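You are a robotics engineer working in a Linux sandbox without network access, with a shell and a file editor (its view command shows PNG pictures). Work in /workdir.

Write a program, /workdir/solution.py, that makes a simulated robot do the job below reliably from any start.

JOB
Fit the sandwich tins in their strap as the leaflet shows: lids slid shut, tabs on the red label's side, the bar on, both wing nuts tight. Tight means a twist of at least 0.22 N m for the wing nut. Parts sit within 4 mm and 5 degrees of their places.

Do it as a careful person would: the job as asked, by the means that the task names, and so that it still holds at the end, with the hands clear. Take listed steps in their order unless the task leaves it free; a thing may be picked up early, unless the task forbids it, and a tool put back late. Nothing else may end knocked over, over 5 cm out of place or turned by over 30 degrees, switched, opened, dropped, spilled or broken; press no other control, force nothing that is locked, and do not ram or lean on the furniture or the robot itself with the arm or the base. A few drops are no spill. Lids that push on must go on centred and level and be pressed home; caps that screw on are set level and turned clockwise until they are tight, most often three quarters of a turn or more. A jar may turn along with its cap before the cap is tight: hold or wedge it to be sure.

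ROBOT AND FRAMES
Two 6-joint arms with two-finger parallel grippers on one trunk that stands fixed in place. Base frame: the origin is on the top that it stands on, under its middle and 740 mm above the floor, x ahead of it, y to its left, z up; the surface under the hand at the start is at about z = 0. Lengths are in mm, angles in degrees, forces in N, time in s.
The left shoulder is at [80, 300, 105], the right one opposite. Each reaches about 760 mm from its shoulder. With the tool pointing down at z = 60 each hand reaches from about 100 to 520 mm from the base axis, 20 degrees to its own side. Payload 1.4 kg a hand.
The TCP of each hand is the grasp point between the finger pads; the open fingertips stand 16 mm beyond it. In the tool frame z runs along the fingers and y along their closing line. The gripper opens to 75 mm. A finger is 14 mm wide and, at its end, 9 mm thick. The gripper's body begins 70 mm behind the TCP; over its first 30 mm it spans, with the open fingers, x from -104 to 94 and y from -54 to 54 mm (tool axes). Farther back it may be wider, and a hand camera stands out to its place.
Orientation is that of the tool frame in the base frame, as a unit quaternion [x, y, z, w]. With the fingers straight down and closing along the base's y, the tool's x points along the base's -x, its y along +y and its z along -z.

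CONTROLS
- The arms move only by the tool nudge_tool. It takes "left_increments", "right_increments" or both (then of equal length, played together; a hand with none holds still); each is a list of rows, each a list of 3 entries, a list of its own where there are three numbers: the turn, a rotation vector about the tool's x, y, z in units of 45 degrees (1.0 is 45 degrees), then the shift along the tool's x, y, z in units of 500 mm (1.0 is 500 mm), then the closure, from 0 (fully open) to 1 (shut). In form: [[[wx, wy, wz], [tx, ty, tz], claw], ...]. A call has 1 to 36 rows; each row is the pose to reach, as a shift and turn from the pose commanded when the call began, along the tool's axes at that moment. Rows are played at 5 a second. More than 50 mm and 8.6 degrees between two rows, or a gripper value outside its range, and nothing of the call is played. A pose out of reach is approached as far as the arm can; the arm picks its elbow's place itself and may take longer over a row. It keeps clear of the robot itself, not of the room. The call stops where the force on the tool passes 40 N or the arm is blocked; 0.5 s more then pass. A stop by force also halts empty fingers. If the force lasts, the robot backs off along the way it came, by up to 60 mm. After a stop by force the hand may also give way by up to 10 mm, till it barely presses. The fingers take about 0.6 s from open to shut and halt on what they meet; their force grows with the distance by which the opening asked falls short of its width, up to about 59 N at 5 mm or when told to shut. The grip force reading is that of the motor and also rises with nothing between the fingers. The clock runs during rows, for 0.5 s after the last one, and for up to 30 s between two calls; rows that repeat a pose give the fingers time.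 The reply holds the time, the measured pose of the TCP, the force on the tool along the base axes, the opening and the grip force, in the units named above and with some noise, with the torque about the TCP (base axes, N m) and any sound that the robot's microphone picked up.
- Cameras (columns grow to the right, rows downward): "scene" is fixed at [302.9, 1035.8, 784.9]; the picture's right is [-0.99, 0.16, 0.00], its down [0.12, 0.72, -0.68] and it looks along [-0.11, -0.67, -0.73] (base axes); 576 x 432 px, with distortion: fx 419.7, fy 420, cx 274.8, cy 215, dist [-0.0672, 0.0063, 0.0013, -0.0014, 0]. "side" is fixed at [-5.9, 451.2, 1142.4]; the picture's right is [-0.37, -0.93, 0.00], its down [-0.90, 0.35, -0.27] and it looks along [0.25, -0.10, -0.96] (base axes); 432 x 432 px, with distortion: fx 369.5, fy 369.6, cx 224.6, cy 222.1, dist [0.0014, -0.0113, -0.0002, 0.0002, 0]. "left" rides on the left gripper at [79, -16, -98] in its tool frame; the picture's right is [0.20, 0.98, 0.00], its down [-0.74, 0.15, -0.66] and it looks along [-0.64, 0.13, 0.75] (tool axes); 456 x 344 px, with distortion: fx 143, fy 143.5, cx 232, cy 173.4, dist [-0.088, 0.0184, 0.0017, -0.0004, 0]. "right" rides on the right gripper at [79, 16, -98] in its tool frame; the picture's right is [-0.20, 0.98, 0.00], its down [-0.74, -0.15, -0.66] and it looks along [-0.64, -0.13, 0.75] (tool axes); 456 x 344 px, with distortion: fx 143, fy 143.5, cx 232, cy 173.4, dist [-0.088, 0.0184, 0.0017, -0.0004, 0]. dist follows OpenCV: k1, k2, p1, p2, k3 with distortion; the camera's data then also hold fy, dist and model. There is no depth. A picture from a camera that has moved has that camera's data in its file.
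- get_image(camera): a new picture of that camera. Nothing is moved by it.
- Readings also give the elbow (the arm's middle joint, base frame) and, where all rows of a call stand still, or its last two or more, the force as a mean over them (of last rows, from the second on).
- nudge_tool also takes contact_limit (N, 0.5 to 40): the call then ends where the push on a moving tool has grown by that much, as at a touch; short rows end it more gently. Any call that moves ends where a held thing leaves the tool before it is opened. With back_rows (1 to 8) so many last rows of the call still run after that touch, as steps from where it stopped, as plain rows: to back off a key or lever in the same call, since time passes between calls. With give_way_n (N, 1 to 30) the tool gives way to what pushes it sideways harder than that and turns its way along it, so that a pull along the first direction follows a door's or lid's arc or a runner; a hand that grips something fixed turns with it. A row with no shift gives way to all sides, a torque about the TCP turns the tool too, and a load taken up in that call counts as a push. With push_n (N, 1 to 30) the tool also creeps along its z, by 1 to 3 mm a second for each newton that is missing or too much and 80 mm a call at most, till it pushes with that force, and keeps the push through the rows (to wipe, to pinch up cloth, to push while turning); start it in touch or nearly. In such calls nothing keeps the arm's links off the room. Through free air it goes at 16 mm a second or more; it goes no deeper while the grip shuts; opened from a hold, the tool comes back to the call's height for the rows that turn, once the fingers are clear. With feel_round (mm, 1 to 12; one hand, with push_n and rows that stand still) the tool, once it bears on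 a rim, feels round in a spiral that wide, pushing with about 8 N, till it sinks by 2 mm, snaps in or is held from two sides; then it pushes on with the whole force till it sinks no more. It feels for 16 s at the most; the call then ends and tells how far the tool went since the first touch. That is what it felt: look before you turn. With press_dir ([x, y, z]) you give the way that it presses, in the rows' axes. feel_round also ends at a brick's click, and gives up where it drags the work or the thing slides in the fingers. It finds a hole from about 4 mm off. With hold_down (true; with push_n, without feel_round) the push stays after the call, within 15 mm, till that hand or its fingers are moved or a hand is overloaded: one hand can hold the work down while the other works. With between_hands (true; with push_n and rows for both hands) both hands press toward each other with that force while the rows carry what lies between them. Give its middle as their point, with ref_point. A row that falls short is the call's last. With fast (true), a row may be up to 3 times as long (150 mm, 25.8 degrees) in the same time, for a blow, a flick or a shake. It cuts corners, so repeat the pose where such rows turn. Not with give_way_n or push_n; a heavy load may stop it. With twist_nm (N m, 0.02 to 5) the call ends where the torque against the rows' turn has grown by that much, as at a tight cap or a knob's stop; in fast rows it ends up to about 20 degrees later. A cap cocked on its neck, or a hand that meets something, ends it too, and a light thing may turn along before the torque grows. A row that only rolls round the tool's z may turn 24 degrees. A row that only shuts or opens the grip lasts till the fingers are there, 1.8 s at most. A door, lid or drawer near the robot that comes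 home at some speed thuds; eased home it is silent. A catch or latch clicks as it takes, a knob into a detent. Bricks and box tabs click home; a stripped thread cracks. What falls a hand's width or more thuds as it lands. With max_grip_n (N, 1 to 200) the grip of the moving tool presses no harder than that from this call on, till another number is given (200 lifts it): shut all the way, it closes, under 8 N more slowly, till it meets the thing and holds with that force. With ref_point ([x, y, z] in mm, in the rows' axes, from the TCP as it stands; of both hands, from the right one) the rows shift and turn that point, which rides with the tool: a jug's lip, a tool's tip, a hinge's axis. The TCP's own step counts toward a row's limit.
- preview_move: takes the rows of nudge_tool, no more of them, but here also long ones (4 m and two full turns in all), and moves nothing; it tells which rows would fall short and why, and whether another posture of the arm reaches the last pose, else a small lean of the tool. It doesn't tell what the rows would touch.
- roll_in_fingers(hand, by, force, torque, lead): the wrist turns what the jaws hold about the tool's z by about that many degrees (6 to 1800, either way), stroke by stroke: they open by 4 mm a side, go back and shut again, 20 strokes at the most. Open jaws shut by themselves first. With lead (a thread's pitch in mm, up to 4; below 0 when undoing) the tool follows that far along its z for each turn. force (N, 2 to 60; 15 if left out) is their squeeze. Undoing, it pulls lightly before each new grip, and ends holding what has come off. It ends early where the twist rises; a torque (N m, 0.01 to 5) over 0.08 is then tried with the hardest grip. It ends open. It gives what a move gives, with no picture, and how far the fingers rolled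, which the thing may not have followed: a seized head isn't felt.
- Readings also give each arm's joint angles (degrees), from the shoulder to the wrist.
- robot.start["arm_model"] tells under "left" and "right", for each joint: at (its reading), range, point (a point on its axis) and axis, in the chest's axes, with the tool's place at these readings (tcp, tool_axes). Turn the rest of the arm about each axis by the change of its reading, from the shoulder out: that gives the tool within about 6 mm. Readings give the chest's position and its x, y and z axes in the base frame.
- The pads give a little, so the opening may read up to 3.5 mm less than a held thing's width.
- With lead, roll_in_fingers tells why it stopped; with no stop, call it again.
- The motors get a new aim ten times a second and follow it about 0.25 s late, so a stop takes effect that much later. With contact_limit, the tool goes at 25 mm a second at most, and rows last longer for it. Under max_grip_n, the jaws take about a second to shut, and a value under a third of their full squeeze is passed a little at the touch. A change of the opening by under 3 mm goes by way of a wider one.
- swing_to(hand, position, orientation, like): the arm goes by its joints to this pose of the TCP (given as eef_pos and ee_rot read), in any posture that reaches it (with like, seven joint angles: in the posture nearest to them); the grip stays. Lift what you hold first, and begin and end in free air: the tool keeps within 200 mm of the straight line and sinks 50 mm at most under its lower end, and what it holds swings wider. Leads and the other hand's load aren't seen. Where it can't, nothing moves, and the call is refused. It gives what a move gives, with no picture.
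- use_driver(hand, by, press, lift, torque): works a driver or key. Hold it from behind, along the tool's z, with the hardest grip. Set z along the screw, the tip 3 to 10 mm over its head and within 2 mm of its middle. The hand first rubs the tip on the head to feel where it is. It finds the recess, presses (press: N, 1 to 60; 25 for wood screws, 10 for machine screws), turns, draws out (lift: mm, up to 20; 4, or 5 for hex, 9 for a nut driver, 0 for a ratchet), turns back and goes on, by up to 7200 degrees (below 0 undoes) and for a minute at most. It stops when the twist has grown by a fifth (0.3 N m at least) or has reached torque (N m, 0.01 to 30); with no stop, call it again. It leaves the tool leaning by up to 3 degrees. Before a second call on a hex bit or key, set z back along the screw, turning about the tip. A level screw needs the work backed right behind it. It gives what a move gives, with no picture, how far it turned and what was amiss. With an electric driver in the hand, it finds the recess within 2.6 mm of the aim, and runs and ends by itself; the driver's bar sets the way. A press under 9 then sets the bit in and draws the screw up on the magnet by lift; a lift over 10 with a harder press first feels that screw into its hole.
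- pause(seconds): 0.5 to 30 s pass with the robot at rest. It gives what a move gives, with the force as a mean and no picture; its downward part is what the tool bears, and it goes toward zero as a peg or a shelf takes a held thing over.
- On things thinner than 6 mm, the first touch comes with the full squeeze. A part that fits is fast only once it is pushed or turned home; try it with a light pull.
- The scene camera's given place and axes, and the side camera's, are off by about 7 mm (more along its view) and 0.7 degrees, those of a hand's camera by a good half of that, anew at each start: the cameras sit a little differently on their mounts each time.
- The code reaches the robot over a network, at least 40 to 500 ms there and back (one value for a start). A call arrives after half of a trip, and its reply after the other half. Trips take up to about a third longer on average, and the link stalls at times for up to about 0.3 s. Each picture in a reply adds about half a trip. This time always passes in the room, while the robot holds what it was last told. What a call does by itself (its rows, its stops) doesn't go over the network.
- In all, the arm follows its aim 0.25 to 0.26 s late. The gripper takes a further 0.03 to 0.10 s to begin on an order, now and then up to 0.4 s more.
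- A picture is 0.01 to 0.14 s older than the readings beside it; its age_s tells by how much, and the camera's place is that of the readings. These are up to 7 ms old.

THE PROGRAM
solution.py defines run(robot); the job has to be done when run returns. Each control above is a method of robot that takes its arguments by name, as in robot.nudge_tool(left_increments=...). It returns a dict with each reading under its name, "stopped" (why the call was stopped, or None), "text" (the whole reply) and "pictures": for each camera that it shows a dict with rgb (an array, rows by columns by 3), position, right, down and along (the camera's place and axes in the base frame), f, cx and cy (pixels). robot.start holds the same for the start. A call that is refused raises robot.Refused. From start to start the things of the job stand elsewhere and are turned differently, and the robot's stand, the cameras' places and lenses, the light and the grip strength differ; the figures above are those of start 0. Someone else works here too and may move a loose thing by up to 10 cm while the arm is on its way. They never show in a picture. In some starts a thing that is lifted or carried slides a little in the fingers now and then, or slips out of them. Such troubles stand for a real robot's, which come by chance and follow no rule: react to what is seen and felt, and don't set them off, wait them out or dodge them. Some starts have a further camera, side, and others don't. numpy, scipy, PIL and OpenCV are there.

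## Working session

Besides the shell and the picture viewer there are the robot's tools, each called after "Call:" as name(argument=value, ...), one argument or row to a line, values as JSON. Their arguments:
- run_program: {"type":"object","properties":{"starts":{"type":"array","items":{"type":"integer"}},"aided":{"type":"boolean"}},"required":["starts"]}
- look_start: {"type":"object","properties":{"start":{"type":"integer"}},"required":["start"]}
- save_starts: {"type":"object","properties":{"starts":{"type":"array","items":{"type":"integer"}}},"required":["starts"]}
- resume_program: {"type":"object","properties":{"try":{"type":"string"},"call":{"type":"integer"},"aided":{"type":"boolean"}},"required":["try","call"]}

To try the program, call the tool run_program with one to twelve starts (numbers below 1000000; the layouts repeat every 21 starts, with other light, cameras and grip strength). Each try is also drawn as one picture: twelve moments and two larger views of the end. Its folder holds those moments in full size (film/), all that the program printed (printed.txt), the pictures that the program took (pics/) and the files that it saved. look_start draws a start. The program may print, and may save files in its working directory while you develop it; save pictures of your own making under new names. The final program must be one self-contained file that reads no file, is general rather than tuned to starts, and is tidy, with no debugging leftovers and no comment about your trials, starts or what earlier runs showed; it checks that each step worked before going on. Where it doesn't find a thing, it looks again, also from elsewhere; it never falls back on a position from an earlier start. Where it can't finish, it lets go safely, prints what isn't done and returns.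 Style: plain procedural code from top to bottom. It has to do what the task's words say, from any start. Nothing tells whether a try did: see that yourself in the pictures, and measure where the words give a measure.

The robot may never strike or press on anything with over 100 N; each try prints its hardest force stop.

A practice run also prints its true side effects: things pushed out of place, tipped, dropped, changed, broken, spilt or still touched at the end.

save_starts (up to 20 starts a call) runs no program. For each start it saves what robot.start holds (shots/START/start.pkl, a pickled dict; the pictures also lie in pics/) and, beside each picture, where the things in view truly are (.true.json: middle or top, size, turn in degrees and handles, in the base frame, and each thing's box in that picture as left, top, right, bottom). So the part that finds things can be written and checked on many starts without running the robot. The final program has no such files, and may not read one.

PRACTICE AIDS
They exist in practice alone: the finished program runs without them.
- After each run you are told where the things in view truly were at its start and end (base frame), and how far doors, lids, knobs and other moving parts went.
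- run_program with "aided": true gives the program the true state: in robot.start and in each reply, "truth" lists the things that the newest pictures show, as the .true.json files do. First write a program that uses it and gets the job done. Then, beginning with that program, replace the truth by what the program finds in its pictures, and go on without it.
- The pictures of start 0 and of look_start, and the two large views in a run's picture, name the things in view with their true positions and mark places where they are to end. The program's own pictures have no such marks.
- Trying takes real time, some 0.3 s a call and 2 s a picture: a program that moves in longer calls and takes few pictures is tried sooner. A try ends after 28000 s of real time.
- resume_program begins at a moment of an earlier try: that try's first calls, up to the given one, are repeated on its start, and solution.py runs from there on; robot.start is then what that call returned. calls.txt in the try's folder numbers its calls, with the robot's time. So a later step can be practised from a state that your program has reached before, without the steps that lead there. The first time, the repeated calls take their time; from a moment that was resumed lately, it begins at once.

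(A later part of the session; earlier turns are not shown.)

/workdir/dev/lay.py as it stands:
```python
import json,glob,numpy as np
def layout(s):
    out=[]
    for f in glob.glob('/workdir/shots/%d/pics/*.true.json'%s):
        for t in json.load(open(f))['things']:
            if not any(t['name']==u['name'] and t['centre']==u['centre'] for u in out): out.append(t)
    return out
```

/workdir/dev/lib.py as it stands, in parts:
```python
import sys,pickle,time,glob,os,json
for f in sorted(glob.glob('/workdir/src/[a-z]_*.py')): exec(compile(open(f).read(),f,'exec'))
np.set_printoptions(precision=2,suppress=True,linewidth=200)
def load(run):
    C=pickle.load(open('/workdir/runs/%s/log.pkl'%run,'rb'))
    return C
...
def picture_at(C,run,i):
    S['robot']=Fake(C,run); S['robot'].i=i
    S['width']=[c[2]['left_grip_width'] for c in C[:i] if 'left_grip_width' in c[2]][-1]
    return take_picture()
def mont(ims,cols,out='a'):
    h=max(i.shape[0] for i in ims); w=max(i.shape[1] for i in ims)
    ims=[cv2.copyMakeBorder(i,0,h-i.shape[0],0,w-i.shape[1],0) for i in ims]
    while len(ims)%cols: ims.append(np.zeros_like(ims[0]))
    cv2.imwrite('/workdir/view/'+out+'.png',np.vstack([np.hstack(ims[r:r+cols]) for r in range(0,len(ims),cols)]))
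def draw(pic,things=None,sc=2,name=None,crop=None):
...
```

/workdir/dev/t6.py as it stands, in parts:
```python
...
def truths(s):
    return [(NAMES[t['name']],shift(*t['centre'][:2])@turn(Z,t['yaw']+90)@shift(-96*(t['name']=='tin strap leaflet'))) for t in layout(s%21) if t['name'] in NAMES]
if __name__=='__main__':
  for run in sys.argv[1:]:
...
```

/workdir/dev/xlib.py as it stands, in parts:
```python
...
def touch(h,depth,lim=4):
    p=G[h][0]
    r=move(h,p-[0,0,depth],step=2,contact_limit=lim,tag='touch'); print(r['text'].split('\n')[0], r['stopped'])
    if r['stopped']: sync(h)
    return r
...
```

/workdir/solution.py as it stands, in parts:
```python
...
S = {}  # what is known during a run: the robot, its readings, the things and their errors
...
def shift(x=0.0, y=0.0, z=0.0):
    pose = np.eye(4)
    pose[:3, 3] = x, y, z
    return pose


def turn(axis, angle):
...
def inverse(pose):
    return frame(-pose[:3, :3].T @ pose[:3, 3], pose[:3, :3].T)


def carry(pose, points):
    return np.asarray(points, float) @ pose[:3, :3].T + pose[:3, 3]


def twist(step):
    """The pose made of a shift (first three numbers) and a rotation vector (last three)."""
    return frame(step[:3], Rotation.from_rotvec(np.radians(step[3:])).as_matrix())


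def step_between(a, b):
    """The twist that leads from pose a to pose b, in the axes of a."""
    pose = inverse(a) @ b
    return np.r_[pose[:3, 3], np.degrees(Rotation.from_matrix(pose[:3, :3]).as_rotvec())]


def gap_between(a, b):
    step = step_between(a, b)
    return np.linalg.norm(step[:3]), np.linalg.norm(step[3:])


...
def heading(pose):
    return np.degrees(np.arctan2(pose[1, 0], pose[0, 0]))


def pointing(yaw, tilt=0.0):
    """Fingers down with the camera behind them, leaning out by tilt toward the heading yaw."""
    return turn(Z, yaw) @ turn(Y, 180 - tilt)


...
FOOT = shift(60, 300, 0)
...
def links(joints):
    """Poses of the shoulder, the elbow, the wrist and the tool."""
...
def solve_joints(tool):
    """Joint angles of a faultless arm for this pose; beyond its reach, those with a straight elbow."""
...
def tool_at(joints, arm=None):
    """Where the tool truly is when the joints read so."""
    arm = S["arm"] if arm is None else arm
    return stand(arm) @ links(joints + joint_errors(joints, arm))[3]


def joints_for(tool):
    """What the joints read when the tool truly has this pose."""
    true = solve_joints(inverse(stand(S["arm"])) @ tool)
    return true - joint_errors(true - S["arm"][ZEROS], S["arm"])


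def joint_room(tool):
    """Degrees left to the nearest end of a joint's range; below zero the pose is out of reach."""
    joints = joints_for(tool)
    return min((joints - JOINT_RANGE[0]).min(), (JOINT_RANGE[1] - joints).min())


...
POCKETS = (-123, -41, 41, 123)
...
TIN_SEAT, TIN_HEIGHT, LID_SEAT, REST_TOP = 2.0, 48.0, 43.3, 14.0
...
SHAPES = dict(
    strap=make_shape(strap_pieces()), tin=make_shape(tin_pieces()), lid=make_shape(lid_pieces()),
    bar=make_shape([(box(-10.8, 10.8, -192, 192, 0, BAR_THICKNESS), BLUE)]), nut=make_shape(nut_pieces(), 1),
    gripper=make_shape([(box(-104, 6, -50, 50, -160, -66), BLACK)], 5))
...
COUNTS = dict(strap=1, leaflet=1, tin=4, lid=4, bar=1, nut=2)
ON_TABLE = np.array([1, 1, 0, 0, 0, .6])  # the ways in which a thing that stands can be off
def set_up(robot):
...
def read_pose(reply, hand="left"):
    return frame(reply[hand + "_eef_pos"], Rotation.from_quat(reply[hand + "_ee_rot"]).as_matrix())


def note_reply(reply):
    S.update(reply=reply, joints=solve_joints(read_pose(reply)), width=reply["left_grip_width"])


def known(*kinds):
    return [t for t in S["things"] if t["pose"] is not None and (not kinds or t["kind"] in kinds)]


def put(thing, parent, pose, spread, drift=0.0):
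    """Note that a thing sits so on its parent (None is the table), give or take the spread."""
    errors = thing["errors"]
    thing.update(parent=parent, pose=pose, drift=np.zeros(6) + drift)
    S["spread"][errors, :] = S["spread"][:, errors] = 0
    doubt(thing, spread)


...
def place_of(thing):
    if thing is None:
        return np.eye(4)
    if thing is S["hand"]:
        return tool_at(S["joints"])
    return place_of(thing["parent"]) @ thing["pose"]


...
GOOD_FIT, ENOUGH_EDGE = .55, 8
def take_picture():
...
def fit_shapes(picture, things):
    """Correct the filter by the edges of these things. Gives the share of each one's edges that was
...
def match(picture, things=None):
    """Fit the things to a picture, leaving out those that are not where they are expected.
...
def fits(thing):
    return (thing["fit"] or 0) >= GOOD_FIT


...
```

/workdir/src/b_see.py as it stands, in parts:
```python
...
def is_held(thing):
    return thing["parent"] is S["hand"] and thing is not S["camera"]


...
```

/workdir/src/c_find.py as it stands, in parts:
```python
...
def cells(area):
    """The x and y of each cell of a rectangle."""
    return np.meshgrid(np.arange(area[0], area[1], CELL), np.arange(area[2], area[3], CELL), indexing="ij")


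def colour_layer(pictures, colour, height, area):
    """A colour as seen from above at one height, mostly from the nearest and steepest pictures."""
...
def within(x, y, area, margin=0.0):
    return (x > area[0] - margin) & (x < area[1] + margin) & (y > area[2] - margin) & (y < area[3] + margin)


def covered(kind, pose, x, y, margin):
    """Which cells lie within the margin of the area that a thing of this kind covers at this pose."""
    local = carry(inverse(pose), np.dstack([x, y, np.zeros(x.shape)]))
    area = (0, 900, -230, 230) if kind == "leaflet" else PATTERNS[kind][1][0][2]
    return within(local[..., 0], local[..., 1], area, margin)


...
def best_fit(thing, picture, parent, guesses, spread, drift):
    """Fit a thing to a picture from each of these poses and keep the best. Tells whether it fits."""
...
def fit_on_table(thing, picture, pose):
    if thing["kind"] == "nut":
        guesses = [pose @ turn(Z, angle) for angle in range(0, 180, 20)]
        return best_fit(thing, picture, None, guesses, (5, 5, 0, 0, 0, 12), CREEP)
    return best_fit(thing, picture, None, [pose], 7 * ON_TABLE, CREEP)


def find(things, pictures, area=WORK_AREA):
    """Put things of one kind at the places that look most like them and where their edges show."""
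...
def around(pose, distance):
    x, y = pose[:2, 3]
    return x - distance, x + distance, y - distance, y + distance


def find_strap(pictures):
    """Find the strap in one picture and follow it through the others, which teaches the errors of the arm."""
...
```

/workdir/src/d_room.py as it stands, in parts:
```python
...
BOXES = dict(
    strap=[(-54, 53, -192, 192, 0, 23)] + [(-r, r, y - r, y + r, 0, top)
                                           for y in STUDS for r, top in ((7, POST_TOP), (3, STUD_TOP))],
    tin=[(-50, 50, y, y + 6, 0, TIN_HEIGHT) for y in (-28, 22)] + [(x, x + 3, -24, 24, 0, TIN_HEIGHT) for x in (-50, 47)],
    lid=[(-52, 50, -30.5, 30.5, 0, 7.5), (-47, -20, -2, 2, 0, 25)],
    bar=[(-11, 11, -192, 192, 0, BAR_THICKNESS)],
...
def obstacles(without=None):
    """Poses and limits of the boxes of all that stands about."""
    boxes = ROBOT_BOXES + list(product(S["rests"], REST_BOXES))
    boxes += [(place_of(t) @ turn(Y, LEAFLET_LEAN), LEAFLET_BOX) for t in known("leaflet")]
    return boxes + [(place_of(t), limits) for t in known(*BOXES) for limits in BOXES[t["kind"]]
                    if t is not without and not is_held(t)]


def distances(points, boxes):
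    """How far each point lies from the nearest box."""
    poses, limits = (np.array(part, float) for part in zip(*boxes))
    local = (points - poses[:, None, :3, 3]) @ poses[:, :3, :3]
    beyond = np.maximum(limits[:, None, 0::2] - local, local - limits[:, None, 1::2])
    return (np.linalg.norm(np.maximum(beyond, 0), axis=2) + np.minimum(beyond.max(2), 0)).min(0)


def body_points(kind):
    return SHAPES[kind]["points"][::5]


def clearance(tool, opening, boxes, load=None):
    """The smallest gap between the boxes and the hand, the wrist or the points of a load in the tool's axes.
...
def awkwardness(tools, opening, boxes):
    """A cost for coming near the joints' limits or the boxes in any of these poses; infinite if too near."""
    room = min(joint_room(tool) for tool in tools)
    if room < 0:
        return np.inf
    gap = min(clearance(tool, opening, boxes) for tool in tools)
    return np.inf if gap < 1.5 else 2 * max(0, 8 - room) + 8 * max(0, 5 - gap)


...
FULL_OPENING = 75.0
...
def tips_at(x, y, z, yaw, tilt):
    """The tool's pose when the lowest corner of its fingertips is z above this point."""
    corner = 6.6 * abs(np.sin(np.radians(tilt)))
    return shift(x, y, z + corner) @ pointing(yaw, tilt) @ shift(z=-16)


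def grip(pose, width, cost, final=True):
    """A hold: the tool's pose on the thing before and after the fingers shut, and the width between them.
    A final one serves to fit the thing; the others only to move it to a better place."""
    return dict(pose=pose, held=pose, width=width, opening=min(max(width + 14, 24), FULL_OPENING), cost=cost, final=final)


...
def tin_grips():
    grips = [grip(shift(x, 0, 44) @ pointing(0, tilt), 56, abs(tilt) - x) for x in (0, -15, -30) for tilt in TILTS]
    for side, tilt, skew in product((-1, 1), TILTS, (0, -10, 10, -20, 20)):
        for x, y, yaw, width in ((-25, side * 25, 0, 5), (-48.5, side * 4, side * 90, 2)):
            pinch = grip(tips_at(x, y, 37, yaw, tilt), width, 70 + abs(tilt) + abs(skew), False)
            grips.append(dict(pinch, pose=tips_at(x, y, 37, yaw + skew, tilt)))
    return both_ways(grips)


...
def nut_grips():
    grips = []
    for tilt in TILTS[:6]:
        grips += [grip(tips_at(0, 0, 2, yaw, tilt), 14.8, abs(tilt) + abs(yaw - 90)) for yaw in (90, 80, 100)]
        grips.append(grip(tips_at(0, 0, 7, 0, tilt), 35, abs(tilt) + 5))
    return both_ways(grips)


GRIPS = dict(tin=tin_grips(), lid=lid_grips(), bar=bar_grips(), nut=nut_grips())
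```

```bash
cd /workdir && python - <<'E'
p='src/d_room.py'; s=open(p).read()
s=s.replace("((-25, side * 25, 0, 5), (-48.5, side * 4, side * 90, 2))","((-22, side * 25, 0, 5), (-48.5, side * 4, side * 90, 2))")
s=s.replace("tips_at(x, y, 37, yaw","tips_at(x, y, 38, yaw")
s=s.replace("min(max(width + 14, 24), FULL_OPENING)","min(max(width + 13, 24), FULL_OPENING)")
s=s.replace("for yaw in (90, 80, 100)]","for yaw in (90, 75, 105)]")
s=s.replace("return np.inf if gap < 1.5 else 2 * max(0, 8 - room) + 8 * max(0, 5 - gap)","return np.inf if gap < 0 else 2 * max(0, 8 - room) + 3 * max(0, 5 - gap) ** 2")
open(p,'w').write(s)
E
cat > src/e_move.py <<'E'


# ---------------------------------------------------------------- moving

ROW_LENGTH, ROW_TURN = 35.0, 7.0
FRICTION = np.array([.08, .14, .1, .22, .19, .27])  # degrees by which each joint trails its aim
TOUCH = 6.0  # N


class Trouble(Exception):
    """The job cannot go on."""


def send(start, poses, hand="left", **options):
    """Play the rows that lead from the start through these poses. Gives why they stopped, or None."""
    for first in range(0, len(poses), 36):
        origin = poses[first - 1] if first else start
        rows, rotation = [], np.zeros(3)
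        for pose in poses[first:first + 36]:
            step = step_between(origin, pose)
            angle = np.linalg.norm(step[3:])
            rotation = step[3:] * (1 - 360 / angle if angle > 90 and step[3:] @ rotation < 0 else 1)
            rows.append([list(rotation / 45), list(step[:3] / 500), S["grip"] if hand == "left" else 0.0])
        note_reply(S["robot"].nudge_tool(**{hand + "_increments": rows}, **options))
        if S["reply"]["stopped"]:
            break
    return S["reply"]["stopped"]


def follow(poses, **options):
    """Lead the tool truly through these poses, allowing for the joints' friction. Gives why it stopped, or None."""
    aims, goal = [], S["joints"]
    for pose in poses:
        before, goal = goal, joints_for(pose)
        S["way"] = np.clip(S["way"] + (goal - before) / .12, -1, 1)
        aims.append(goal + FRICTION * S["way"])
    stopped = send(links(S["aim"])[3], [links(aim)[3] for aim in aims], **options)
    miss = S["joints"] - goal
    S["aim"] = aims[-1] + miss - (0 if stopped else np.clip(miss / 2, -FRICTION, FRICTION))
    return stopped


def here():
    return place_of(S["hand"])


def straight(start, end, length=ROW_LENGTH):
    """Poses along a straight line, without the first."""
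    step = step_between(start, end)
    distance, angle = gap_between(start, end)
    count = int(max(distance / length, angle / ROW_TURN)) + 1
    return [start @ twist(step * k / count) for k in range(1, count + 1)]


def swing(start, end, length=ROW_LENGTH):
    """Poses that the tool passes when all joints turn evenly, without the first."""
    first, last = joints_for(start), joints_for(end)
    count = int(np.abs(last - first).max() / ROW_TURN) + 1
    while True:
        poses = [tool_at(joints) for joints in np.linspace(first, last, count + 1)]
        steps = np.max([gap_between(a, b) for a, b in zip(poses, poses[1:])], axis=0)
        excess = (steps / (length, ROW_TURN)).max()
        if excess <= 1:
            return poses[1:]
        count = int(count * excess) + 1


def move(goal, **options):
    return follow(straight(here(), goal, 12), **options)


def ease(goal, force=TOUCH):
    """Move slowly in a straight line. Tells whether the tool got there without a touch."""
    return not follow(straight(here(), goal, 4), contact_limit=force)


def set_opening(width, **options):
    S["grip"] = float(np.clip(1 - width / FULL_OPENING, 0, 1))
    send(np.eye(4), [np.eye(4)] * 4, **options)


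def above(pose, height):
    """A pose higher up: straight above where the arm reaches it, else lifted at the shoulder."""
    joints = joints_for(pose)
    reach = np.linalg.norm(pose[:2, 3] - FOOT[:2, 3])
    for share in np.linspace(0, 1, 6):
        lifted = tool_at(joints - (0, np.degrees(share * height / reach), 0, 0, 0, 0))
        lifted = shift(z=(1 - share) * height) @ lifted
        if joint_room(lifted) >= min(joint_room(pose), 4) - .5:
            break
    return lifted


def overlook(azimuth, reach=230, roll=0):
    """A pose well above everything on the table."""
    return FOOT @ turn(Z, azimuth) @ shift(reach, 0, 172) @ pointing(0, 5) @ turn(Z, roll)


def drawn_in(pose):
    """A high pose near the shoulder, with the arm turned and the wrist rolled as at this pose."""
    joints = joints_for(pose)
    return tool_at(np.r_[joints[0], joints_for(overlook(0, 260))[1:5], joints[5]])


def travel(goal):
    """Go to a pose in free air by the lowest route that keeps well clear of everything."""
    start, boxes = here(), obstacles()
    load = next((carry(t["pose"], body_points(t["kind"])) for t in known() if is_held(t)), None)
    ends = [(pose[:3, 3], .7 * clearance(pose, S["width"], boxes, load)) for pose in (start, goal)]
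    routes = [[start, goal]] + [[start, above(start, h), above(goal, h), goal] for h in (25, 55, 90)]
    for h in (30, 70):
        routes.append([start, above(start, h), drawn_in(start), drawn_in(goal), above(goal, h), goal])
    best = -np.inf
    for route in routes:
        spare = min(clearance(pose, S["width"], boxes, load)
                    - min(25, *(gap + .2 * np.linalg.norm(pose[:3, 3] - end) for end, gap in ends))
                    for a, b in zip(route, route[1:]) for pose in swing(a, b, 14))
        if spare > best:
            best, chosen = spare, route
        if best >= 0:
            break
    legs = [swing(a, b) for a, b in zip(chosen, chosen[1:])]
    if follow([pose for leg in legs for pose in leg + leg[-1:]]):
        move(above(here(), 40))


def park_right_arm():
    start = read_pose(S["reply"], "right")
    send(start, straight(start, shift(60, -300, 190) @ turn(Z, -15) @ shift(230) @ pointing(0, 10)), hand="right")
E
cat > src/f_handle.py <<'E'


# ---------------------------------------------------------------- looking

SURVEY = ([overlook(azimuth) for azimuth in (-55, -20, 15, 50, 85)]
          + [overlook(azimuth, 270, 90) for azimuth in (90, 55, 20, -10, -40)])
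SECOND_SURVEY = ([overlook(azimuth, 290, -90) for azimuth in (-70, -35, 0, 35, 70)]
                 + [overlook(azimuth, 280) for azimuth in (65, 30, 0, -35, -70)])
IN_HAND = np.array([2, .4, 2, .5, 3, .5])  # the ways in which a held thing can be off, in the tool's axes


def look():
    picture = take_picture()
    match(picture)
    return picture


def calibrate_camera():
    """The fingers show how the camera sits on the hand."""
    for width in (30, FULL_OPENING):
        set_opening(width)
        fit_shapes(take_picture(), [S["hand"]])


def pictures_from(poses):
    pictures = []
    for pose in poses:
        follow(swing(here(), pose))
        pictures.append(take_picture())
    return pictures


def missing(kind=None):
    return [t for t in S["things"] if t["pose"] is None and kind in (None, t["kind"])]


def search_table():
    """Look over the whole table, from a second set of places if need be, for all that is missing."""
    pictures = []
    for poses in (SURVEY, SECOND_SURVEY):
        travel(poses[0])
        pictures += pictures_from(poses)
        if missing("strap"):
            find_strap(pictures)
        for kind in list(COUNTS)[1:]:
            if missing(kind) and not missing("strap"):
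                find(missing(kind), pictures)
        if not missing():
            break
    else:
        raise Trouble("could not find: " + ", ".join(t["kind"] for t in missing()))
    for picture in pictures:
        match(picture)
    x, y = cells(WORK_AREA)
    S["table"] = np.any([colour_layer(pictures, "wood", 0, WORK_AREA) > .5]
                        + [covered(t["kind"], place_of(t), x, y, 45) for t in known(*SHAPES)], axis=0)


def locate(thing):
    """Look at a loose thing. If it is not where it was, find it nearby or, failing that, anywhere."""
    picture = look()
    was = place_of(thing)
    if fits(thing) and thing["kind"] != "nut" or fit_on_table(thing, picture, was):
        return
    find([thing], [picture], around(was, 200))
    if thing["pose"] is None:
        azimuth = -solve_joints(was @ pointing(0))[0]
        travel(overlook(azimuth - 20))
        find([thing], pictures_from([overlook(azimuth + aside) for aside in (-20, 0, 20)]), around(was, 250))
    if thing["pose"] is None:
        search_table()


def see_held(thing):
    """Look at the thing in the hand, allowing for a slip. Tells whether it is still there."""
    if S["width"] > S["hold"]["width"] / 2:
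        picture, was = look(), thing["pose"]
        slips = [shift(x, 0, z) @ turn(Y, angle) for x, z, angle in product((0, -8, 8), (0, 6), (0, -15, 15))]
        if fits(thing) or best_fit(thing, picture, S["hand"], [slip @ was for slip in slips], 2 * IN_HAND, IN_HAND / 2):
            return True
        put(thing, S["hand"], was, IN_HAND, IN_HAND / 2)
        return thing["fit"] is None or thing["kind"] == "nut"
    return False


# ---------------------------------------------------------------- picking and putting down

HOVER = dict(tin=42, lid=35, bar=30, nut=35)  # height of the fingers' approach
SQUEEZE = dict(tin=25, lid=30, bar=55, nut=30)  # N


def from_shoulder(thing):
    return np.linalg.norm(place_of(thing)[:2, 3] - FOOT[:2, 3])


def ranked_grips(thing, pose, boxes, stations=None, count=1):
    """The best few grips, with their costs, for taking a thing from this pose. With stations, a function
    that gives the tool's later poses for a grip, only final grips that also serve there."""
    boxes_with_it = boxes + [(pose, limits) for limits in BOXES[thing["kind"]]]
    ranked = []
    for hold in sorted(GRIPS[thing["kind"]], key=lambda hold: hold["cost"]):
        if len(ranked) >= count and hold["cost"] >= ranked[count - 1][0]:
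            break
        if hold["final"] or not stations:
            cost = hold["cost"] + awkwardness([pose @ hold["pose"]], hold["opening"], boxes_with_it)
            if stations and cost < np.inf:
                cost += awkwardness(stations(hold), hold["width"] + 6, boxes)
            if cost < np.inf:
                ranked = sorted(ranked + [(cost, hold)], key=lambda entry: entry[0])
    return ranked[:count]


def free_spots(thing, boxes):
    """Poses within easy reach at which a thing can stand on the table, well clear of all else."""
    x, y = cells(WORK_AREA)
    points = body_points(thing["kind"])
    for reach, azimuth, yaw in product((260, 320, 380, 440), range(-80, 91, 10), (0, -45, 45)):
        spot = FOOT @ turn(Z, azimuth) @ shift(reach) @ turn(Z, yaw)
        if (distances(carry(spot, points), boxes).min() > 22
                and S["table"][covered(thing["kind"], spot, x, y, 30)].mean() > .97):
            yield spot


def plan_pick(thing, stations):
    """The grip to take a thing with and, if it cannot be fitted with that, a spot to set it down first."""
    pose, boxes = place_of(thing), obstacles(without=thing)
    plans = [(cost, hold, None) for cost, hold in ranked_grips(thing, pose, boxes, stations)]
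    if thing["kind"] != "bar" and not (plans and plans[0][0] < 45):
        grips = ranked_grips(thing, pose, boxes, count=4)
        for spot, (cost, hold) in product(free_spots(thing, boxes), grips):
            cost += 25 + np.linalg.norm(spot[:2, 3] - pose[:2, 3]) / 40
            cost += awkwardness([spot @ hold["held"]], hold["opening"] + 4, boxes)
            if cost < min([plan[0] for plan in plans], default=np.inf):
                plans += [(cost + later, hold, spot) for later, _ in ranked_grips(thing, spot, boxes, stations)]
    if not plans:
        raise Trouble("no way to take hold of a " + thing["kind"])
    return min(plans, key=lambda plan: plan[0])[1:]


def home_in(goal, tolerance, tries=4):
    """Look and correct until the tool is at the pose that the function gives. Tells whether nothing was touched."""
    for _ in range(tries):
        look()
        distance, angle = gap_between(here(), goal())
        if distance < tolerance and angle < tolerance:
            break
        if not ease(goal()):
            return False
    return True


def pick(thing, hold):
    """Take a loose thing and lift it. Tells whether it is in the hand; if not, it has been located anew."""
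    kind, planned = thing["kind"], place_of(thing)
    set_opening(hold["opening"])
    travel(above(planned @ hold["pose"], HOVER[kind]))
    locate(thing)
    if kind == "nut" and gap_between(planned, place_of(thing))[1] > 90:
        put(thing, None, thing["pose"] @ turn(Z, 180), ON_TABLE, CREEP)
    distance, angle = gap_between(planned, place_of(thing))
    if distance > 10 or angle > 10 or gap_between(here(), planned @ hold["pose"])[0] > HOVER[kind] + 20:
        return False
    move(above(place_of(thing) @ hold["pose"], HOVER[kind] - 8))
    for height in (HOVER[kind] - 16, 6, 0):
        look()
        goal = place_of(thing) @ hold["pose"]
        if (thing["fit"] or 1) < GOOD_FIT - .15 or not ease(above(goal, height)):
            break
    look()
    off = step_between(place_of(thing) @ hold["pose"], here())
    if np.linalg.norm(off[:3]) < 4 and (thing["fit"] or 1) > GOOD_FIT - .15:
        set_opening(0, max_grip_n=SQUEEZE[kind])
        if abs(S["width"] - hold["width"] + 1) < min(3.5, .8 * hold["width"]):
            S["hold"] = hold
            put(thing, S["hand"], inverse(hold["held"] @ twist(off * (1, 0, 1, 0, 1, 0))), IN_HAND, IN_HAND / 2)
            move(above(here(), 25))
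            if see_held(thing):
                return True
            let_go(thing)
        else:
            set_opening(hold["opening"])
    move(above(here(), HOVER[kind]))
    locate(thing)
    return False


def lay_flat(pose, height):
    return shift(*pose[:2, 3], height) @ turn(Z, heading(pose))


def let_go(thing, parent=None, height=0.0):
    """Open the fingers. The thing then sits flat at this height on its new parent."""
    pose = lay_flat(inverse(place_of(parent)) @ place_of(thing), height)
    set_opening(S["hold"]["opening"] - 3)
    put(thing, parent, pose, 2 * ON_TABLE + (0, 0, .3, .3, .3, 0) * np.array(parent is not None), CREEP)


def tool_for(thing, pose):
    """The pose of the tool that gives the held thing this pose."""
    return pose @ inverse(thing["pose"])


def set_down(thing, spot):
    """Stand the held thing on the table at a spot and draw back."""
    travel(above(tool_for(thing, spot), 30))
    if see_held(thing):
        move(above(tool_for(thing, spot), 12))
        ease(shift(z=-4) @ tool_for(thing, spot), 4)
    let_go(thing)
    move(above(here(), HOVER[thing["kind"]]))
    locate(thing)


def fetch(thing, stations):
    """Get a thing into the hand with a grip that serves at the stations."""
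    for _ in range(8):
        hold, spot = plan_pick(thing, stations)
        if pick(thing, hold):
            if spot is None:
                return
            set_down(thing, spot)
    raise Trouble("could not pick up a " + thing["kind"])
E
cat > src/g_steps.py <<'E'


# ---------------------------------------------------------------- the steps of the leaflet

def on(parent, x=0.0, y=0.0, z=0.0):
    return place_of(parent) @ shift(x, y, z)


def miss(thing, pose):
    """By how much a thing is off a pose: three shifts and three turns, in the axes of that pose."""
    return np.abs(step_between(pose, place_of(thing)))


def seat_tin(tin, pocket):
    def seat(height=0.0):
        return on(S["strap"], 0, pocket, TIN_SEAT + height)

    if not is_held(tin):
        fetch(tin, lambda hold: [seat(height) @ hold["held"] for height in (0, 28)])
    travel(above(tool_for(tin, seat(28)), 12))
    if not see_held(tin):
        return recover(tin)
    move(tool_for(tin, seat(30)))
    home_in(lambda: tool_for(tin, seat(25)), 1.0)
    if ease(tool_for(tin, seat(12))):
        ease(tool_for(tin, seat(-1.5)), 5)
    look()
    say('tin seated', step_between(seat(), place_of(tin)), tin['fit'])
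    if miss(tin, seat())[Z] > 4:
        move(tool_for(tin, seat(30)))
        return False
    let_go(tin, S["strap"], TIN_SEAT)
    move(above(here(), HOVER["tin"]))
    look()
    say('tin left', step_between(seat(), place_of(tin)), tin['fit'])
    return fits(tin) and (miss(tin, seat()) < (3.5, 3.5, 2, 3, 3, 4)).all()


def recover(thing):
    let_go(thing)
    locate(thing)
    return False


LID_TRAVEL = 93.0


def slide_lid(lid, tin):
    def track(back, height=0.0):
        return on(tin, -back, 0, LID_SEAT + height)

    if not is_held(lid):
        fetch(lid, lambda hold: [track(back, z) @ hold["held"] for back, z in ((LID_TRAVEL, 15), (LID_TRAVEL, 0), (0, 0))])
    travel(above(tool_for(lid, track(LID_TRAVEL, 10)), 15))
    if not see_held(lid):
        return recover(lid)
    move(tool_for(lid, track(LID_TRAVEL, 12)))
    home_in(lambda: tool_for(lid, track(LID_TRAVEL, 6)), 1.0)
    ease(tool_for(lid, track(LID_TRAVEL, 2)), 3)
    look()
    ease(tool_for(lid, track(LID_TRAVEL, -1)), 3)
    for back in (80, 55, 25, 3, -2):
        look()
        say('lid', step_between(track(0), place_of(lid)), lid['fit'], tin['fit'], S['reply']['left_wrist_force'])
        if not ease(tool_for(lid, track(back, -.4)), 10):
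            break
    look()
    say('lid in', step_between(track(0), place_of(lid)), lid['fit'], tin['fit'], S['reply']['left_wrist_force'])
    let_go(lid, tin, LID_SEAT)
    move(above(here(), HOVER["lid"]))
    look()
    say('lid left', step_between(track(0), place_of(lid)), lid['fit'], tin['fit'])
    return fits(lid) and (miss(lid, track(0)) < (2, 3, 2, 3, 3, 4)).all()


def nearest_loose(kind):
    return min((t for t in known(kind) if not t["done"]), key=from_shoulder)


def complete(step, thing, place):
    for _ in range(3):
        if step(thing, place):
            thing["done"] = True
            return
    raise Trouble("could not fit a " + thing["kind"])
E
cat > dev/wrap.py <<'E'

# ---- development only
import pickle, time, base64, zlib, traceback, sys
CALLS=[]; LOG=open('log.txt','w')
np.set_printoptions(precision=1,suppress=True,linewidth=200)
def slim(r):
    r=dict(r); r['pictures']={c:{k:v for k,v in p.items() if k!='rgb'} for c,p in r.get('pictures',{}).items()}; r.pop('arm_model',None); return r
class Logged:
    def __init__(s,robot): s.r=robot; s.start=robot.start; s.Refused=robot.Refused; CALLS.append(('start',{},slim(robot.start),None,''))
    def __getattr__(s,name):
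        def call(**kw):
            state=snapshot(); where='>'.join(f.name for f in traceback.extract_stack()[:-1] if f.name in globals() and f.name not in('run','send','follow','take_picture'))
            r=getattr(s.r,name)(**kw); CALLS.append((name,kw,slim(r),state,where))
            if name!='get_image':
                notes=[l for l in r['text'].split('\n') if l and not l.startswith(('clock','left_','right_','chest','left joints','right joints','truth'))]
                if notes or r['stopped']: say('  !',where,r['stopped'],str(notes)[:300])
            return r
        return call
def snapshot():
    return zlib.compress(pickle.dumps({k:v for k,v in S.items() if k not in('robot','reply')}),1)
def dump(): CALLS.append(('end',{},{},snapshot(),'')); pickle.dump(CALLS,open('log.pkl','wb')); LOG.close()
def say(*a): print('#%d'%(len(CALLS)-1),*[round(x,2) if isinstance(x,float) else x for x in a],file=LOG,flush=True)
RESUME=None
def begin(robot):
    if RESUME:
        S.update(pickle.loads(zlib.decompress(base64.b64decode(RESUME)))); S['robot']=Logged(robot); S['reply']=robot.start
    else: set_up(Logged(robot))
E
cat > dev/y2.py <<'E'
def run(robot):
    try:
        begin(robot)
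        if not RESUME:
            park_right_arm(); travel(SURVEY[0]); calibrate_camera(); search_table(); S['rests']=[place_of(t) for t in known('bar')]
            say('arm',S['arm'])
        for pocket in POCKETS[sum(t['done'] for t in known('tin')):]:
            complete(seat_tin,nearest_loose('tin'),pocket)
        for tin in sorted(known('tin'),key=lambda t:t['pose'][1,3])[sum(t['done'] for t in known('lid')):]:
            complete(slide_lid,nearest_loose('lid'),tin)
    except Trouble as e: print('TROUBLE',e)
    finally: dump()
E
cat > dev/build.py <<'E'
import sys,glob,pickle,base64
src=''.join(open(f).read() for f in sorted(glob.glob('/workdir/src/[a-z]_*.py')))
src+=open('/workdir/dev/wrap.py').read()+open('/workdir/dev/'+sys.argv[1]).read()
if len(sys.argv)>2:
    C=pickle.load(open('/workdir/runs/%s/log.pkl'%sys.argv[2],'rb')); k=int(sys.argv[3])
    src=src.replace('RESUME=None','RESUME=%r'%base64.b64encode(C[k+1][3]).decode()); print(C[k][0],C[k][4],'|',C[k+1][0],C[k+1][4])
compile(src,'solution.py','exec'); open('/workdir/solution.py','w').write(src)
E
cd dev; cat > t9.py <<'E'
from t6 import *
def say(*a): pass
def stage(s):
    class R: start=dict(left_eef_pos=[397,297,132],left_ee_rot=[0,1,0,0],left_grip_width=75)
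    set_up(R); S['rests']=[]; T=truths(s)
    for t in S['things']:
        if t['kind'] not in [k for k,_ in T]: continue
        i=[k for k,_ in T].index(t['kind']); p=T.pop(i)[1]
        if t['kind']=='bar': p=p@shift(z=14); S['rests']=[p]
        put(t,None,p,np.zeros(6))
    x,y=cells(WORK_AREA); l=carry(inverse(place_of(S['strap'])),np.dstack([x,y,0*x])); S['table']=within(l[...,0],l[...,1],(-330,400,-560,560))
rad=from_shoulder
def desc(t,hold,spot):
    return ' %s%d:%d%s'%(t['kind'][0],rad(t),hold['cost'],'' if spot is None else '>%d'%np.hypot(*(spot[:2,3]-[60,300])))
if __name__=='__main__':
  for s in map(int,sys.argv[1:]):
    stage(s); line='%2d'%s; t0=time.time(); st=S['strap']
    for pocket in POCKETS:
        t=nearest_loose('tin')
        try: line+=desc(t,*plan_pick(t,lambda h:[on(st,0,pocket,2+z)@h['held'] for z in(0,28)]))
        except Trouble: line+=' XXX'
        put(t,st,shift(0,pocket,2),np.zeros(6)); t['done']=True
    for tin in sorted(known('tin'),key=lambda t:t['pose'][1,3]):
        t=nearest_loose('lid')
        try: line+=desc(t,*plan_pick(t,lambda h:[on(tin,-b,0,LID_SEAT+z)@h['held'] for b,z in((93,15),(93,0),(0,0))]))
        except Trouble: line+=' XXX'
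        put(t,tin,shift(z=LID_SEAT),np.zeros(6)); t['done']=True
    print(line,'%.1f'%(time.time()-t0),flush=True)
E
export OMP_NUM_THREADS=1; (python t9.py 0 1 2 3 4 5 6 7 8 9 10 11 >o1.txt 2>&1 & python t9.py 12 13 14 15 16 17 18 19 20 > o2.txt 2>&1; wait); cat o1.txt o2.txt
```

```text
 0 t295:0 t392:0 t414:0 t527:20 l357:0 l460:10 l481:10 l574:40>440 4.9
 1 t322:0 t383:0 t451:0 t468:10 l333:0 l436:0 l472:0 l542:30 0.2
 2 t311:0 t365:0 t419:0 t530:20 l346:0 l423:0 l436:0 l574:30 0.2
 3 t326:0 t382:0 t475:10 t516:10 l346:0 l439:10 l449:0 l533:30 0.2
 4 t320:0 t398:0 t418:10 t457:0 l349:0 l444:0 l451:0 l530:20 0.2
 5 t293:0 t360:0 t397:0 t540:30 l362:0 l456:0 l492:0 l582:40>440 5.4
 6 t332:0 t403:0 t439:0 t497:10 l327:0 l436:0 l449:0 l553:50>440 5.3
 7 t324:0 t369:0 t454:20 t525:30 l337:0 l412:0 l433:0 l488:10 0.2
 8 t306:0 t407:0 t412:0 t539:30 l343:0 l468:0 l525:20 l545:40 0.2
 9 t304:0 t411:0 t433:0 t527:20 l314:0 l383:0 l447:0 l536:30 0.2
10 t290:0 t364:0 t410:0 t531:40 l324:0 l439:0 l461:0 l544:30 0.2
11 t463:0 t574:50 t605:58 t721:128>440 l256:0 l362:25 l393:0 l543:30 14.9
12 t285:0 t370:0 t415:0 t542:30 l339:0 l433:0 l435:0 l598:40 4.8
13 t525:90>440 t529:10 t667:88 t668:120>440 l280:0 l352:10 l442:10 l515:40 10.4
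14 t265:0 t388:0 t391:0 t523:20 l336:0 l429:0 l487:25 l582:60>440 4.2
15 t509:20 t618:110>440 t631:65 t728:138>440 l302:0 l347:25>320 l464:10 l494:10 13.7
16 t271:0 t379:0 t421:0 t563:30 l341:0 l419:0 l435:0 l530:20>440 5.4
17 t307:0 t384:0 t412:0 t575:50 l333:0 l464:0 l502:20>440 l585:40 7.9
18 t277:0 t406:0 t412:0 t539:20 l353:0 l451:0 l513:20 l565:40 0.2
19 t285:0 t367:0 t406:0 t476:10 l345:0 l460:0 l507:20>440 l593:40>440 10.6
20 t310:0 t401:0 t438:10 t488:10 l332:0 l432:0 l452:0 l550:40 0.2
```

```bash
cd /workdir && python dev/build.py y2.py
```

```text
(no output)
```

Call:
run_program(
  starts=[0],
  aided=true,
)

```text
start 0: the program ran to its end; ended at 486 s after 316 calls; force stops 0; side effects: none; picture: runs/011_start0/film.png
truly, at the start (base frame, mm): tin strap middle [315.0, 256.0, 39.0], turned -84.0 degrees; sandwich tin middle [217.0, 550.0, 24.0], turned -91.0 degrees; sliding lid middle [263.0, 6.0, 13.0], turned -95.0 degrees; sandwich tin middle [259.0, 664.0, 24.0], turned -88.0 degrees; sliding lid middle [259.0, -138.0, 13.0], turned -100.0 degrees; sandwich tin middle [374.0, 536.0, 24.0], turned -79.0 degrees; sliding lid middle [412.0, 3.0, 13.0], turned -88.0 degrees; sandwich tin middle [428.0, 678.0, 24.0], turned -72.0 degrees; sliding lid middle [457.0, -115.0, 13.0], turned -83.0 degrees; locking bar middle [433.0, 278.0, 18.0], turned -90.0 degrees; wing nut middle [171.0, 406.0, 11.0], turned -79.0 degrees; wing nut middle [191.0, 194.0, 11.0], turned -88.0 degrees; bar rest middle [433.0, 278.0, 7.0], turned -90.0 degrees; tin strap leaflet middle [586.0, 267.0, 133.0], turned -87.0 degrees
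truly, at the end (base frame, mm): tin strap middle [315.0, 256.0, 39.0], turned -84.0 degrees; sandwich tin middle [330.0, 134.0, 27.0], turned -84.0 degrees; sliding lid middle [329.0, 135.0, 58.0], turned -83.0 degrees; sandwich tin middle [311.0, 297.0, 27.0], turned -83.0 degrees; sliding lid middle [310.0, 297.0, 58.0], turned -83.0 degrees; sandwich tin middle [320.0, 215.0, 27.0], turned -84.0 degrees; sliding lid middle [319.0, 214.0, 58.0], turned -84.0 degrees; sandwich tin middle [302.0, 379.0, 27.0], turned -83.0 degrees; sliding lid middle [300.0, 379.0, 58.0], turned -83.0 degrees; locking bar middle [433.0, 278.0, 18.0], turned -90.0 degrees; wing nut middle [171.0, 406.0, 11.0], turned -79.0 degrees; wing nut middle [191.0, 194.0, 11.0], turned -88.0 degrees; bar rest middle [433.0, 278.0, 7.0], turned -90.0 degrees; tin strap leaflet middle [586.0, 267.0, 133.0], turned -87.0 degrees
```

```bash
cd /workdir; cat runs/011_start0/log.txt
```

```text
#27 arm [-0.   0.4 -0.8 -2.6  1.4  0.7 -0.1  0.  -0.  -0.   0.  -0.  -1.9  0.2 -1.   0.  -0. ]
#53 tin seated [ 0.2 -0.7 -0.6  0.1  0.3 -0. ] 0.84
#56 tin left [-0.3 -0.8 -0.1 -0.  -0.  -0.1] 0.86
#82   ! complete>seat_tin>ease stopped in row 4 (left hand): the force on the tool changed by as much as was asked; the commanded pose now lies on the row's line, as far along as the tool got ["stopped in row 4 (left hand): the force on the tool changed by as much as was asked; the commanded pose now lies on the row's line, as far along as the tool got"]
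#83 tin seated [-0.1 -1.  -0.3  0.   0.1 -0.4] 0.83
#86 tin left [-0.8 -1.1 -0.1  0.   0.  -0.5] 0.86
#113   ! complete>seat_tin>ease stopped in row 4 (left hand): the force on the tool changed by as much as was asked; the commanded pose now lies on the row's line, as far along as the tool got ["stopped in row 4 (left hand): the force on the tool changed by as much as was asked; the commanded pose now lies on the row's line, as far along as the tool got"]
#114 tin seated [-0.2  0.5  0.1 -0.1 -0.2  0.1] 0.84
#117 tin left [-1.1  0.3 -0.1 -0.   0.1  0.2] 0.85
#139   ! complete>seat_tin>ease stopped in row 4 (left hand): the force on the tool changed by as much as was asked; the commanded pose now lies on the row's line, as far along as the tool got ["stopped in row 4 (left hand): the force on the tool changed by as much as was asked; the commanded pose now lies on the row's line, as far along as the tool got"]
#140 tin seated [ 2.1  0.4  0.1 -0.1 -0.  -0.1] 0.86
#143 tin left [ 1.9  0.5  0.   0.  -0.  -0.1] 0.86
#153   ! complete>slide_lid>fetch>pick>ease stopped in row 2 (left hand): the force on the tool changed by as much as was asked; the commanded pose now lies on the row's line, as far along as the tool got ["stopped in row 2 (left hand): the force on the tool changed by as much as was asked; the commanded pose now lies on the row's line, as far along as the tool got"]
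#166   ! complete>slide_lid>ease stopped in row 1 (left hand): the force on the tool changed by as much as was asked; the commanded pose now lies on the row's line, as far along as the tool got ["stopped in row 1 (left hand): the force on the tool changed by as much as was asked; the commanded pose now lies on the row's line, as far along as the tool got"]
#167 lid [-92.8   0.6  -0.4   0.2  -0.9   0.2] 0.83 0.86 [0.3, 0.7, 1.5]
#169 lid [-79.9   0.7   0.6  -0.1  -0.6  -0.6] 0.81 0.87 [-2.0, -0.2, -1.4]
#171 lid [-55.6   0.3   0.6   0.1   0.   -0.3] 0.81 0.87 [-1.4, 0.2, -0.6]
#173 lid [-27.9   0.5   0.7   0.1   0.5   0.1] 0.78 0.84 [-2.6, 0.6, 0.6]
#175 lid [-2.7  0.4  0.5 -0.2 -0.2  0.4] 0.8 None [-1.3, 0.0, 0.2]
#177 lid in [ 0.6  1.1  0.6 -0.1  0.3  0.2] 0.81 None [-4.7, -0.3, -0.2]
#180 lid left [ 0.3  1.1  0.1 -0.  -0.1  0.3] 0.84 None
#204 lid [-92.5  -0.4  -0.   -0.1  -0.1   0.1] 0.79 0.87 [1.0, -0.9, 1.7]
#206 lid [-80.9  -0.5  -0.1  -0.3   0.2  -0.4] 0.77 0.86 [-0.5, -0.3, 4.1]
#208 lid [-56.4   0.1  -0.2  -0.2  -0.   -0.5] 0.74 0.87 [-2.8, -0.5, 2.8]
#210 lid [-25.5  -0.6   0.   -0.2   0.    0.2] 0.79 0.87 [-1.9, -0.8, 2.5]
#212 lid [-3.6 -0.3  0.2 -0.1  0.1  0.4] 0.82 None [-1.9, -0.1, 2.4]
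#214 lid in [ 0.4 -0.3  0.3 -0.1  0.3 -0. ] 0.83 None [-3.2, 0.3, 2.5]
#217 lid left [ 0.2 -0.3  0.1 -0.  -0.   0. ] 0.84 None
#245 lid [-91.8   0.1   0.3  -0.    0.3   0.1] 0.72 0.86 [0.5, 0.9, -0.6]
#247 lid [-79.3  -0.2  -0.3   0.    0.7  -0.2] 0.74 0.87 [0.9, 0.3, -0.3]
#249 lid [-57.6   0.3  -0.5   0.1  -0.5  -0.3] 0.8 0.87 [-0.8, -0.8, -0.1]
#251 lid [-25.2  -0.8   0.1   0.1  -0.2  -0. ] 0.82 0.84 [-0.8, -0.6, 0.1]
#253 lid [-4.3  0.1  0.5  0.2 -0.1  0. ] 0.82 None [-1.5, 0.0, -0.9]
#255 lid in [ 0.8 -0.4  0.7 -0.2  0.5  0.1] 0.82 None [-2.9, -0.9, 3.2]
#258 lid left [ 0.3 -0.4  0.1 -0.  -0.   0. ] 0.84 None
#276   ! complete>slide_lid>fetch>set_down>ease stopped in row 5 (left hand): the force on the tool changed by as much as was asked; the commanded pose now lies on the row's line, as far along as the tool got ["stopped in row 5 (left hand): the force on the tool changed by as much as was asked; the commanded pose now lies on the row's line, as far along as the tool got"]
#302   ! complete>slide_lid>ease stopped in row 1 (left hand): the force on the tool changed by as much as was asked; the commanded pose now lies on the row's line, as far along as the tool got ["stopped in row 1 (left hand): the force on the tool changed by as much as was asked; the commanded pose now lies on the row's line, as far along as the tool got"]
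#303 lid [-93.1  -0.4   0.3  -0.   -0.5   0.2] 0.84 0.85 [-0.4, 0.0, 1.2]
#305 lid [-80.1   0.6   0.7  -0.1  -0.1   0.1] 0.83 0.86 [-1.7, 0.6, -0.4]
#307 lid [-61.2  -0.4   2.   -0.2   0.9  -0. ] 0.82 0.81 [-3.4, -0.3, 0.3]
#309 lid [-23.1  -0.    0.7   0.   -0.4  -0.3] 0.8 0.81 [-1.4, 0.2, 1.0]
#311 lid [-7.3 -0.1  0.7 -0.2 -0.4 -0.1] 0.83 None [-2.3, 0.0, 3.2]
#313 lid in [-1.1 -0.2  1.7  0.1  0.2 -0.1] 0.83 None [-3.7, -0.1, 2.9]
#316 lid left [-1.4 -0.2  0.1 -0.1 -0.  -0.3] 0.78 None
```

View /workdir/runs/011_start0/film.png

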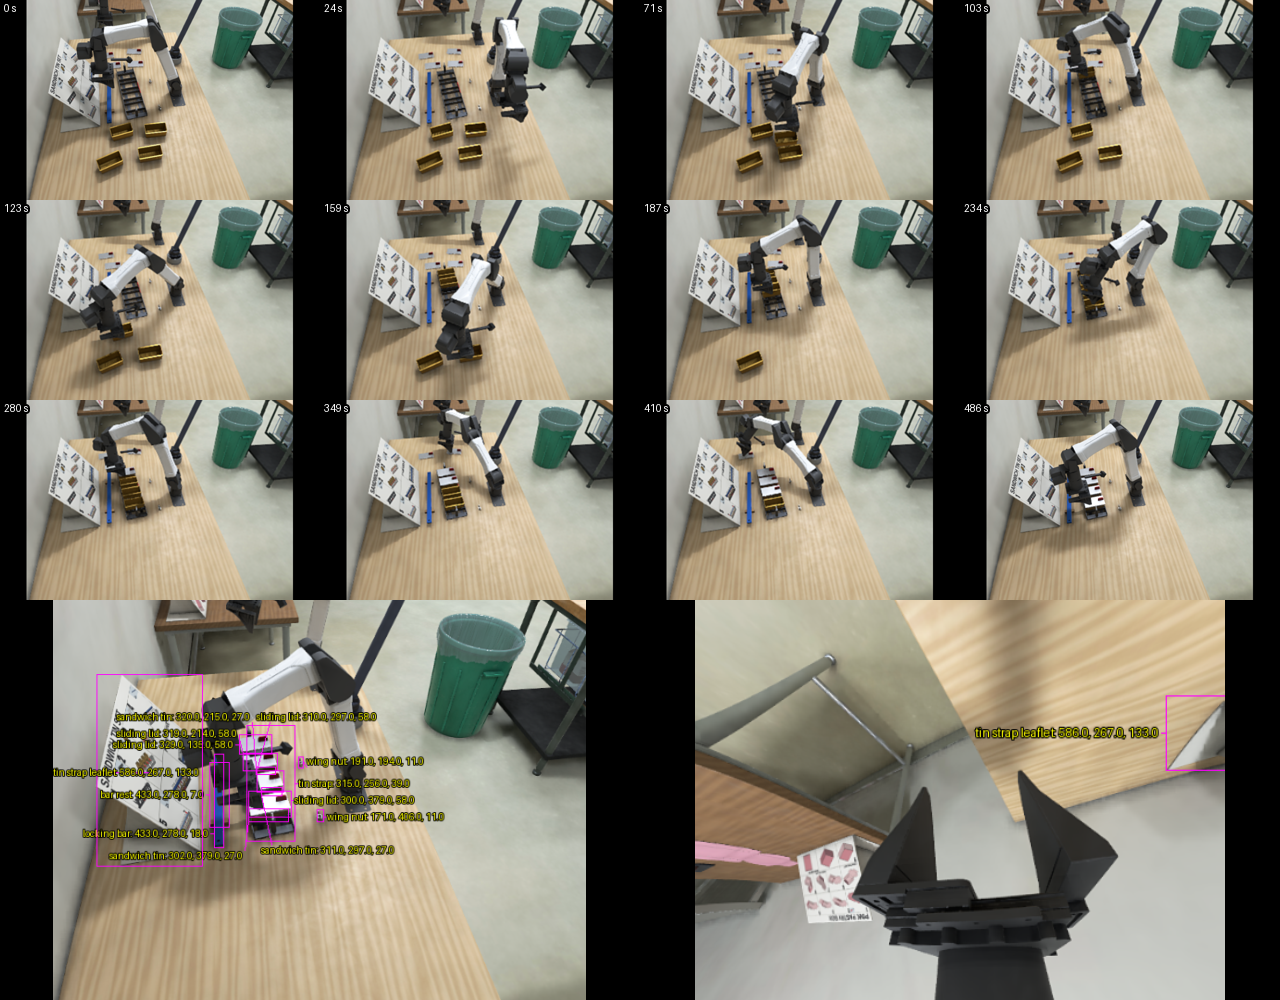

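```bash
cd /workdir/dev && cat > show.py <<'E'
from lib import *
import zlib
def restore(C,k):
    S.clear(); S.update(pickle.loads(zlib.decompress(C[k][3])))
def shot(C,run,k,sc=1,over=True,crop=None):
    restore(C,k); p=picture_at(C,run,k); restore(C,k+1)
    fit=' '.join('%s%d'%(t['kind'][0],t['fit']*100) for t in known() if t['fit'] and (is_held(t) or t['fit']<.6))
    return draw(p,None if over else [],sc,'%d %s %s'%(k,C[k][4].split('>')[-2],fit),crop)
if __name__=='__main__':
    run=sys.argv[1]; C=load(run); sc=int(sys.argv[2][0]); over='n' not in sys.argv[2]
    ks=[]
    for a in sys.argv[3:]:
        if '-' in a: lo,hi=map(int,a.split('-')); ks+=[k for k in range(lo,min(hi+1,len(C))) if C[k][0]=='get_image']
        else: ks.append(int(a))
    mont([shot(C,run,k,sc,over) for k in ks],min(len(ks),{1:3,2:2}.get(sc,1)))
E
cat > calls.py <<'E'
from show import *
run=sys.argv[1]; C=load(run); lo,hi=int(sys.argv[2]),int(sys.argv[3])
for k in range(lo,min(hi+1,len(C)-1)):
    n,kw,r,st,wh=C[k]; wh='>'.join(wh.split('>')[-3:])
    if n=='get_image':
        restore(C,k+1); print(k,'PIC',wh,' '.join('%s%d'%(t['kind'][0],t['fit']*100) for t in known() if t['fit'] is not None))
    else:
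        print(k,wh,len(kw.get('left_increments',[])),{a:b for a,b in kw.items() if 'incre' not in a} or '',r['left_eef_pos'],'F',r['left_wrist_force'],'Tz',r['left_wrist_torque'][2],'w',r['left_grip_width'],(r['stopped'] or '')[:60])
E
python - <<'E'
from show import *
run='011_start0'; C=load(run)
for t in C[0][2]['truth']:
    if t['name'] in('bar rest','locking bar','tin strap'): print(t)
ims=[]
for k in (49,111): 
    k=min(i for i in range(k,len(C)) if C[i][0]=='get_image'); ims.append(shot(C,run,k,2,False))
mont(ims,2)
E
```

```text
{'name': 'tin strap', 'centre': [315.0, 256.0, 39.0], 'size': [384.0, 106.0, 77.0], 'yaw': -84.0, 'tilt': 0, 'foot_top_z': [0.0, 77.0]}
{'name': 'locking bar', 'centre': [433.0, 278.0, 18.0], 'size': [384.0, 22.0, 8.0], 'yaw': -90.0, 'tilt': 0, 'foot_top_z': [14.0, 22.0]}
{'name': 'bar rest', 'centre': [433.0, 278.0, 7.0], 'size': [236.0, 50.0, 14.0], 'yaw': -90.0, 'tilt': 0, 'foot_top_z': [0.0, 14.0]}
```

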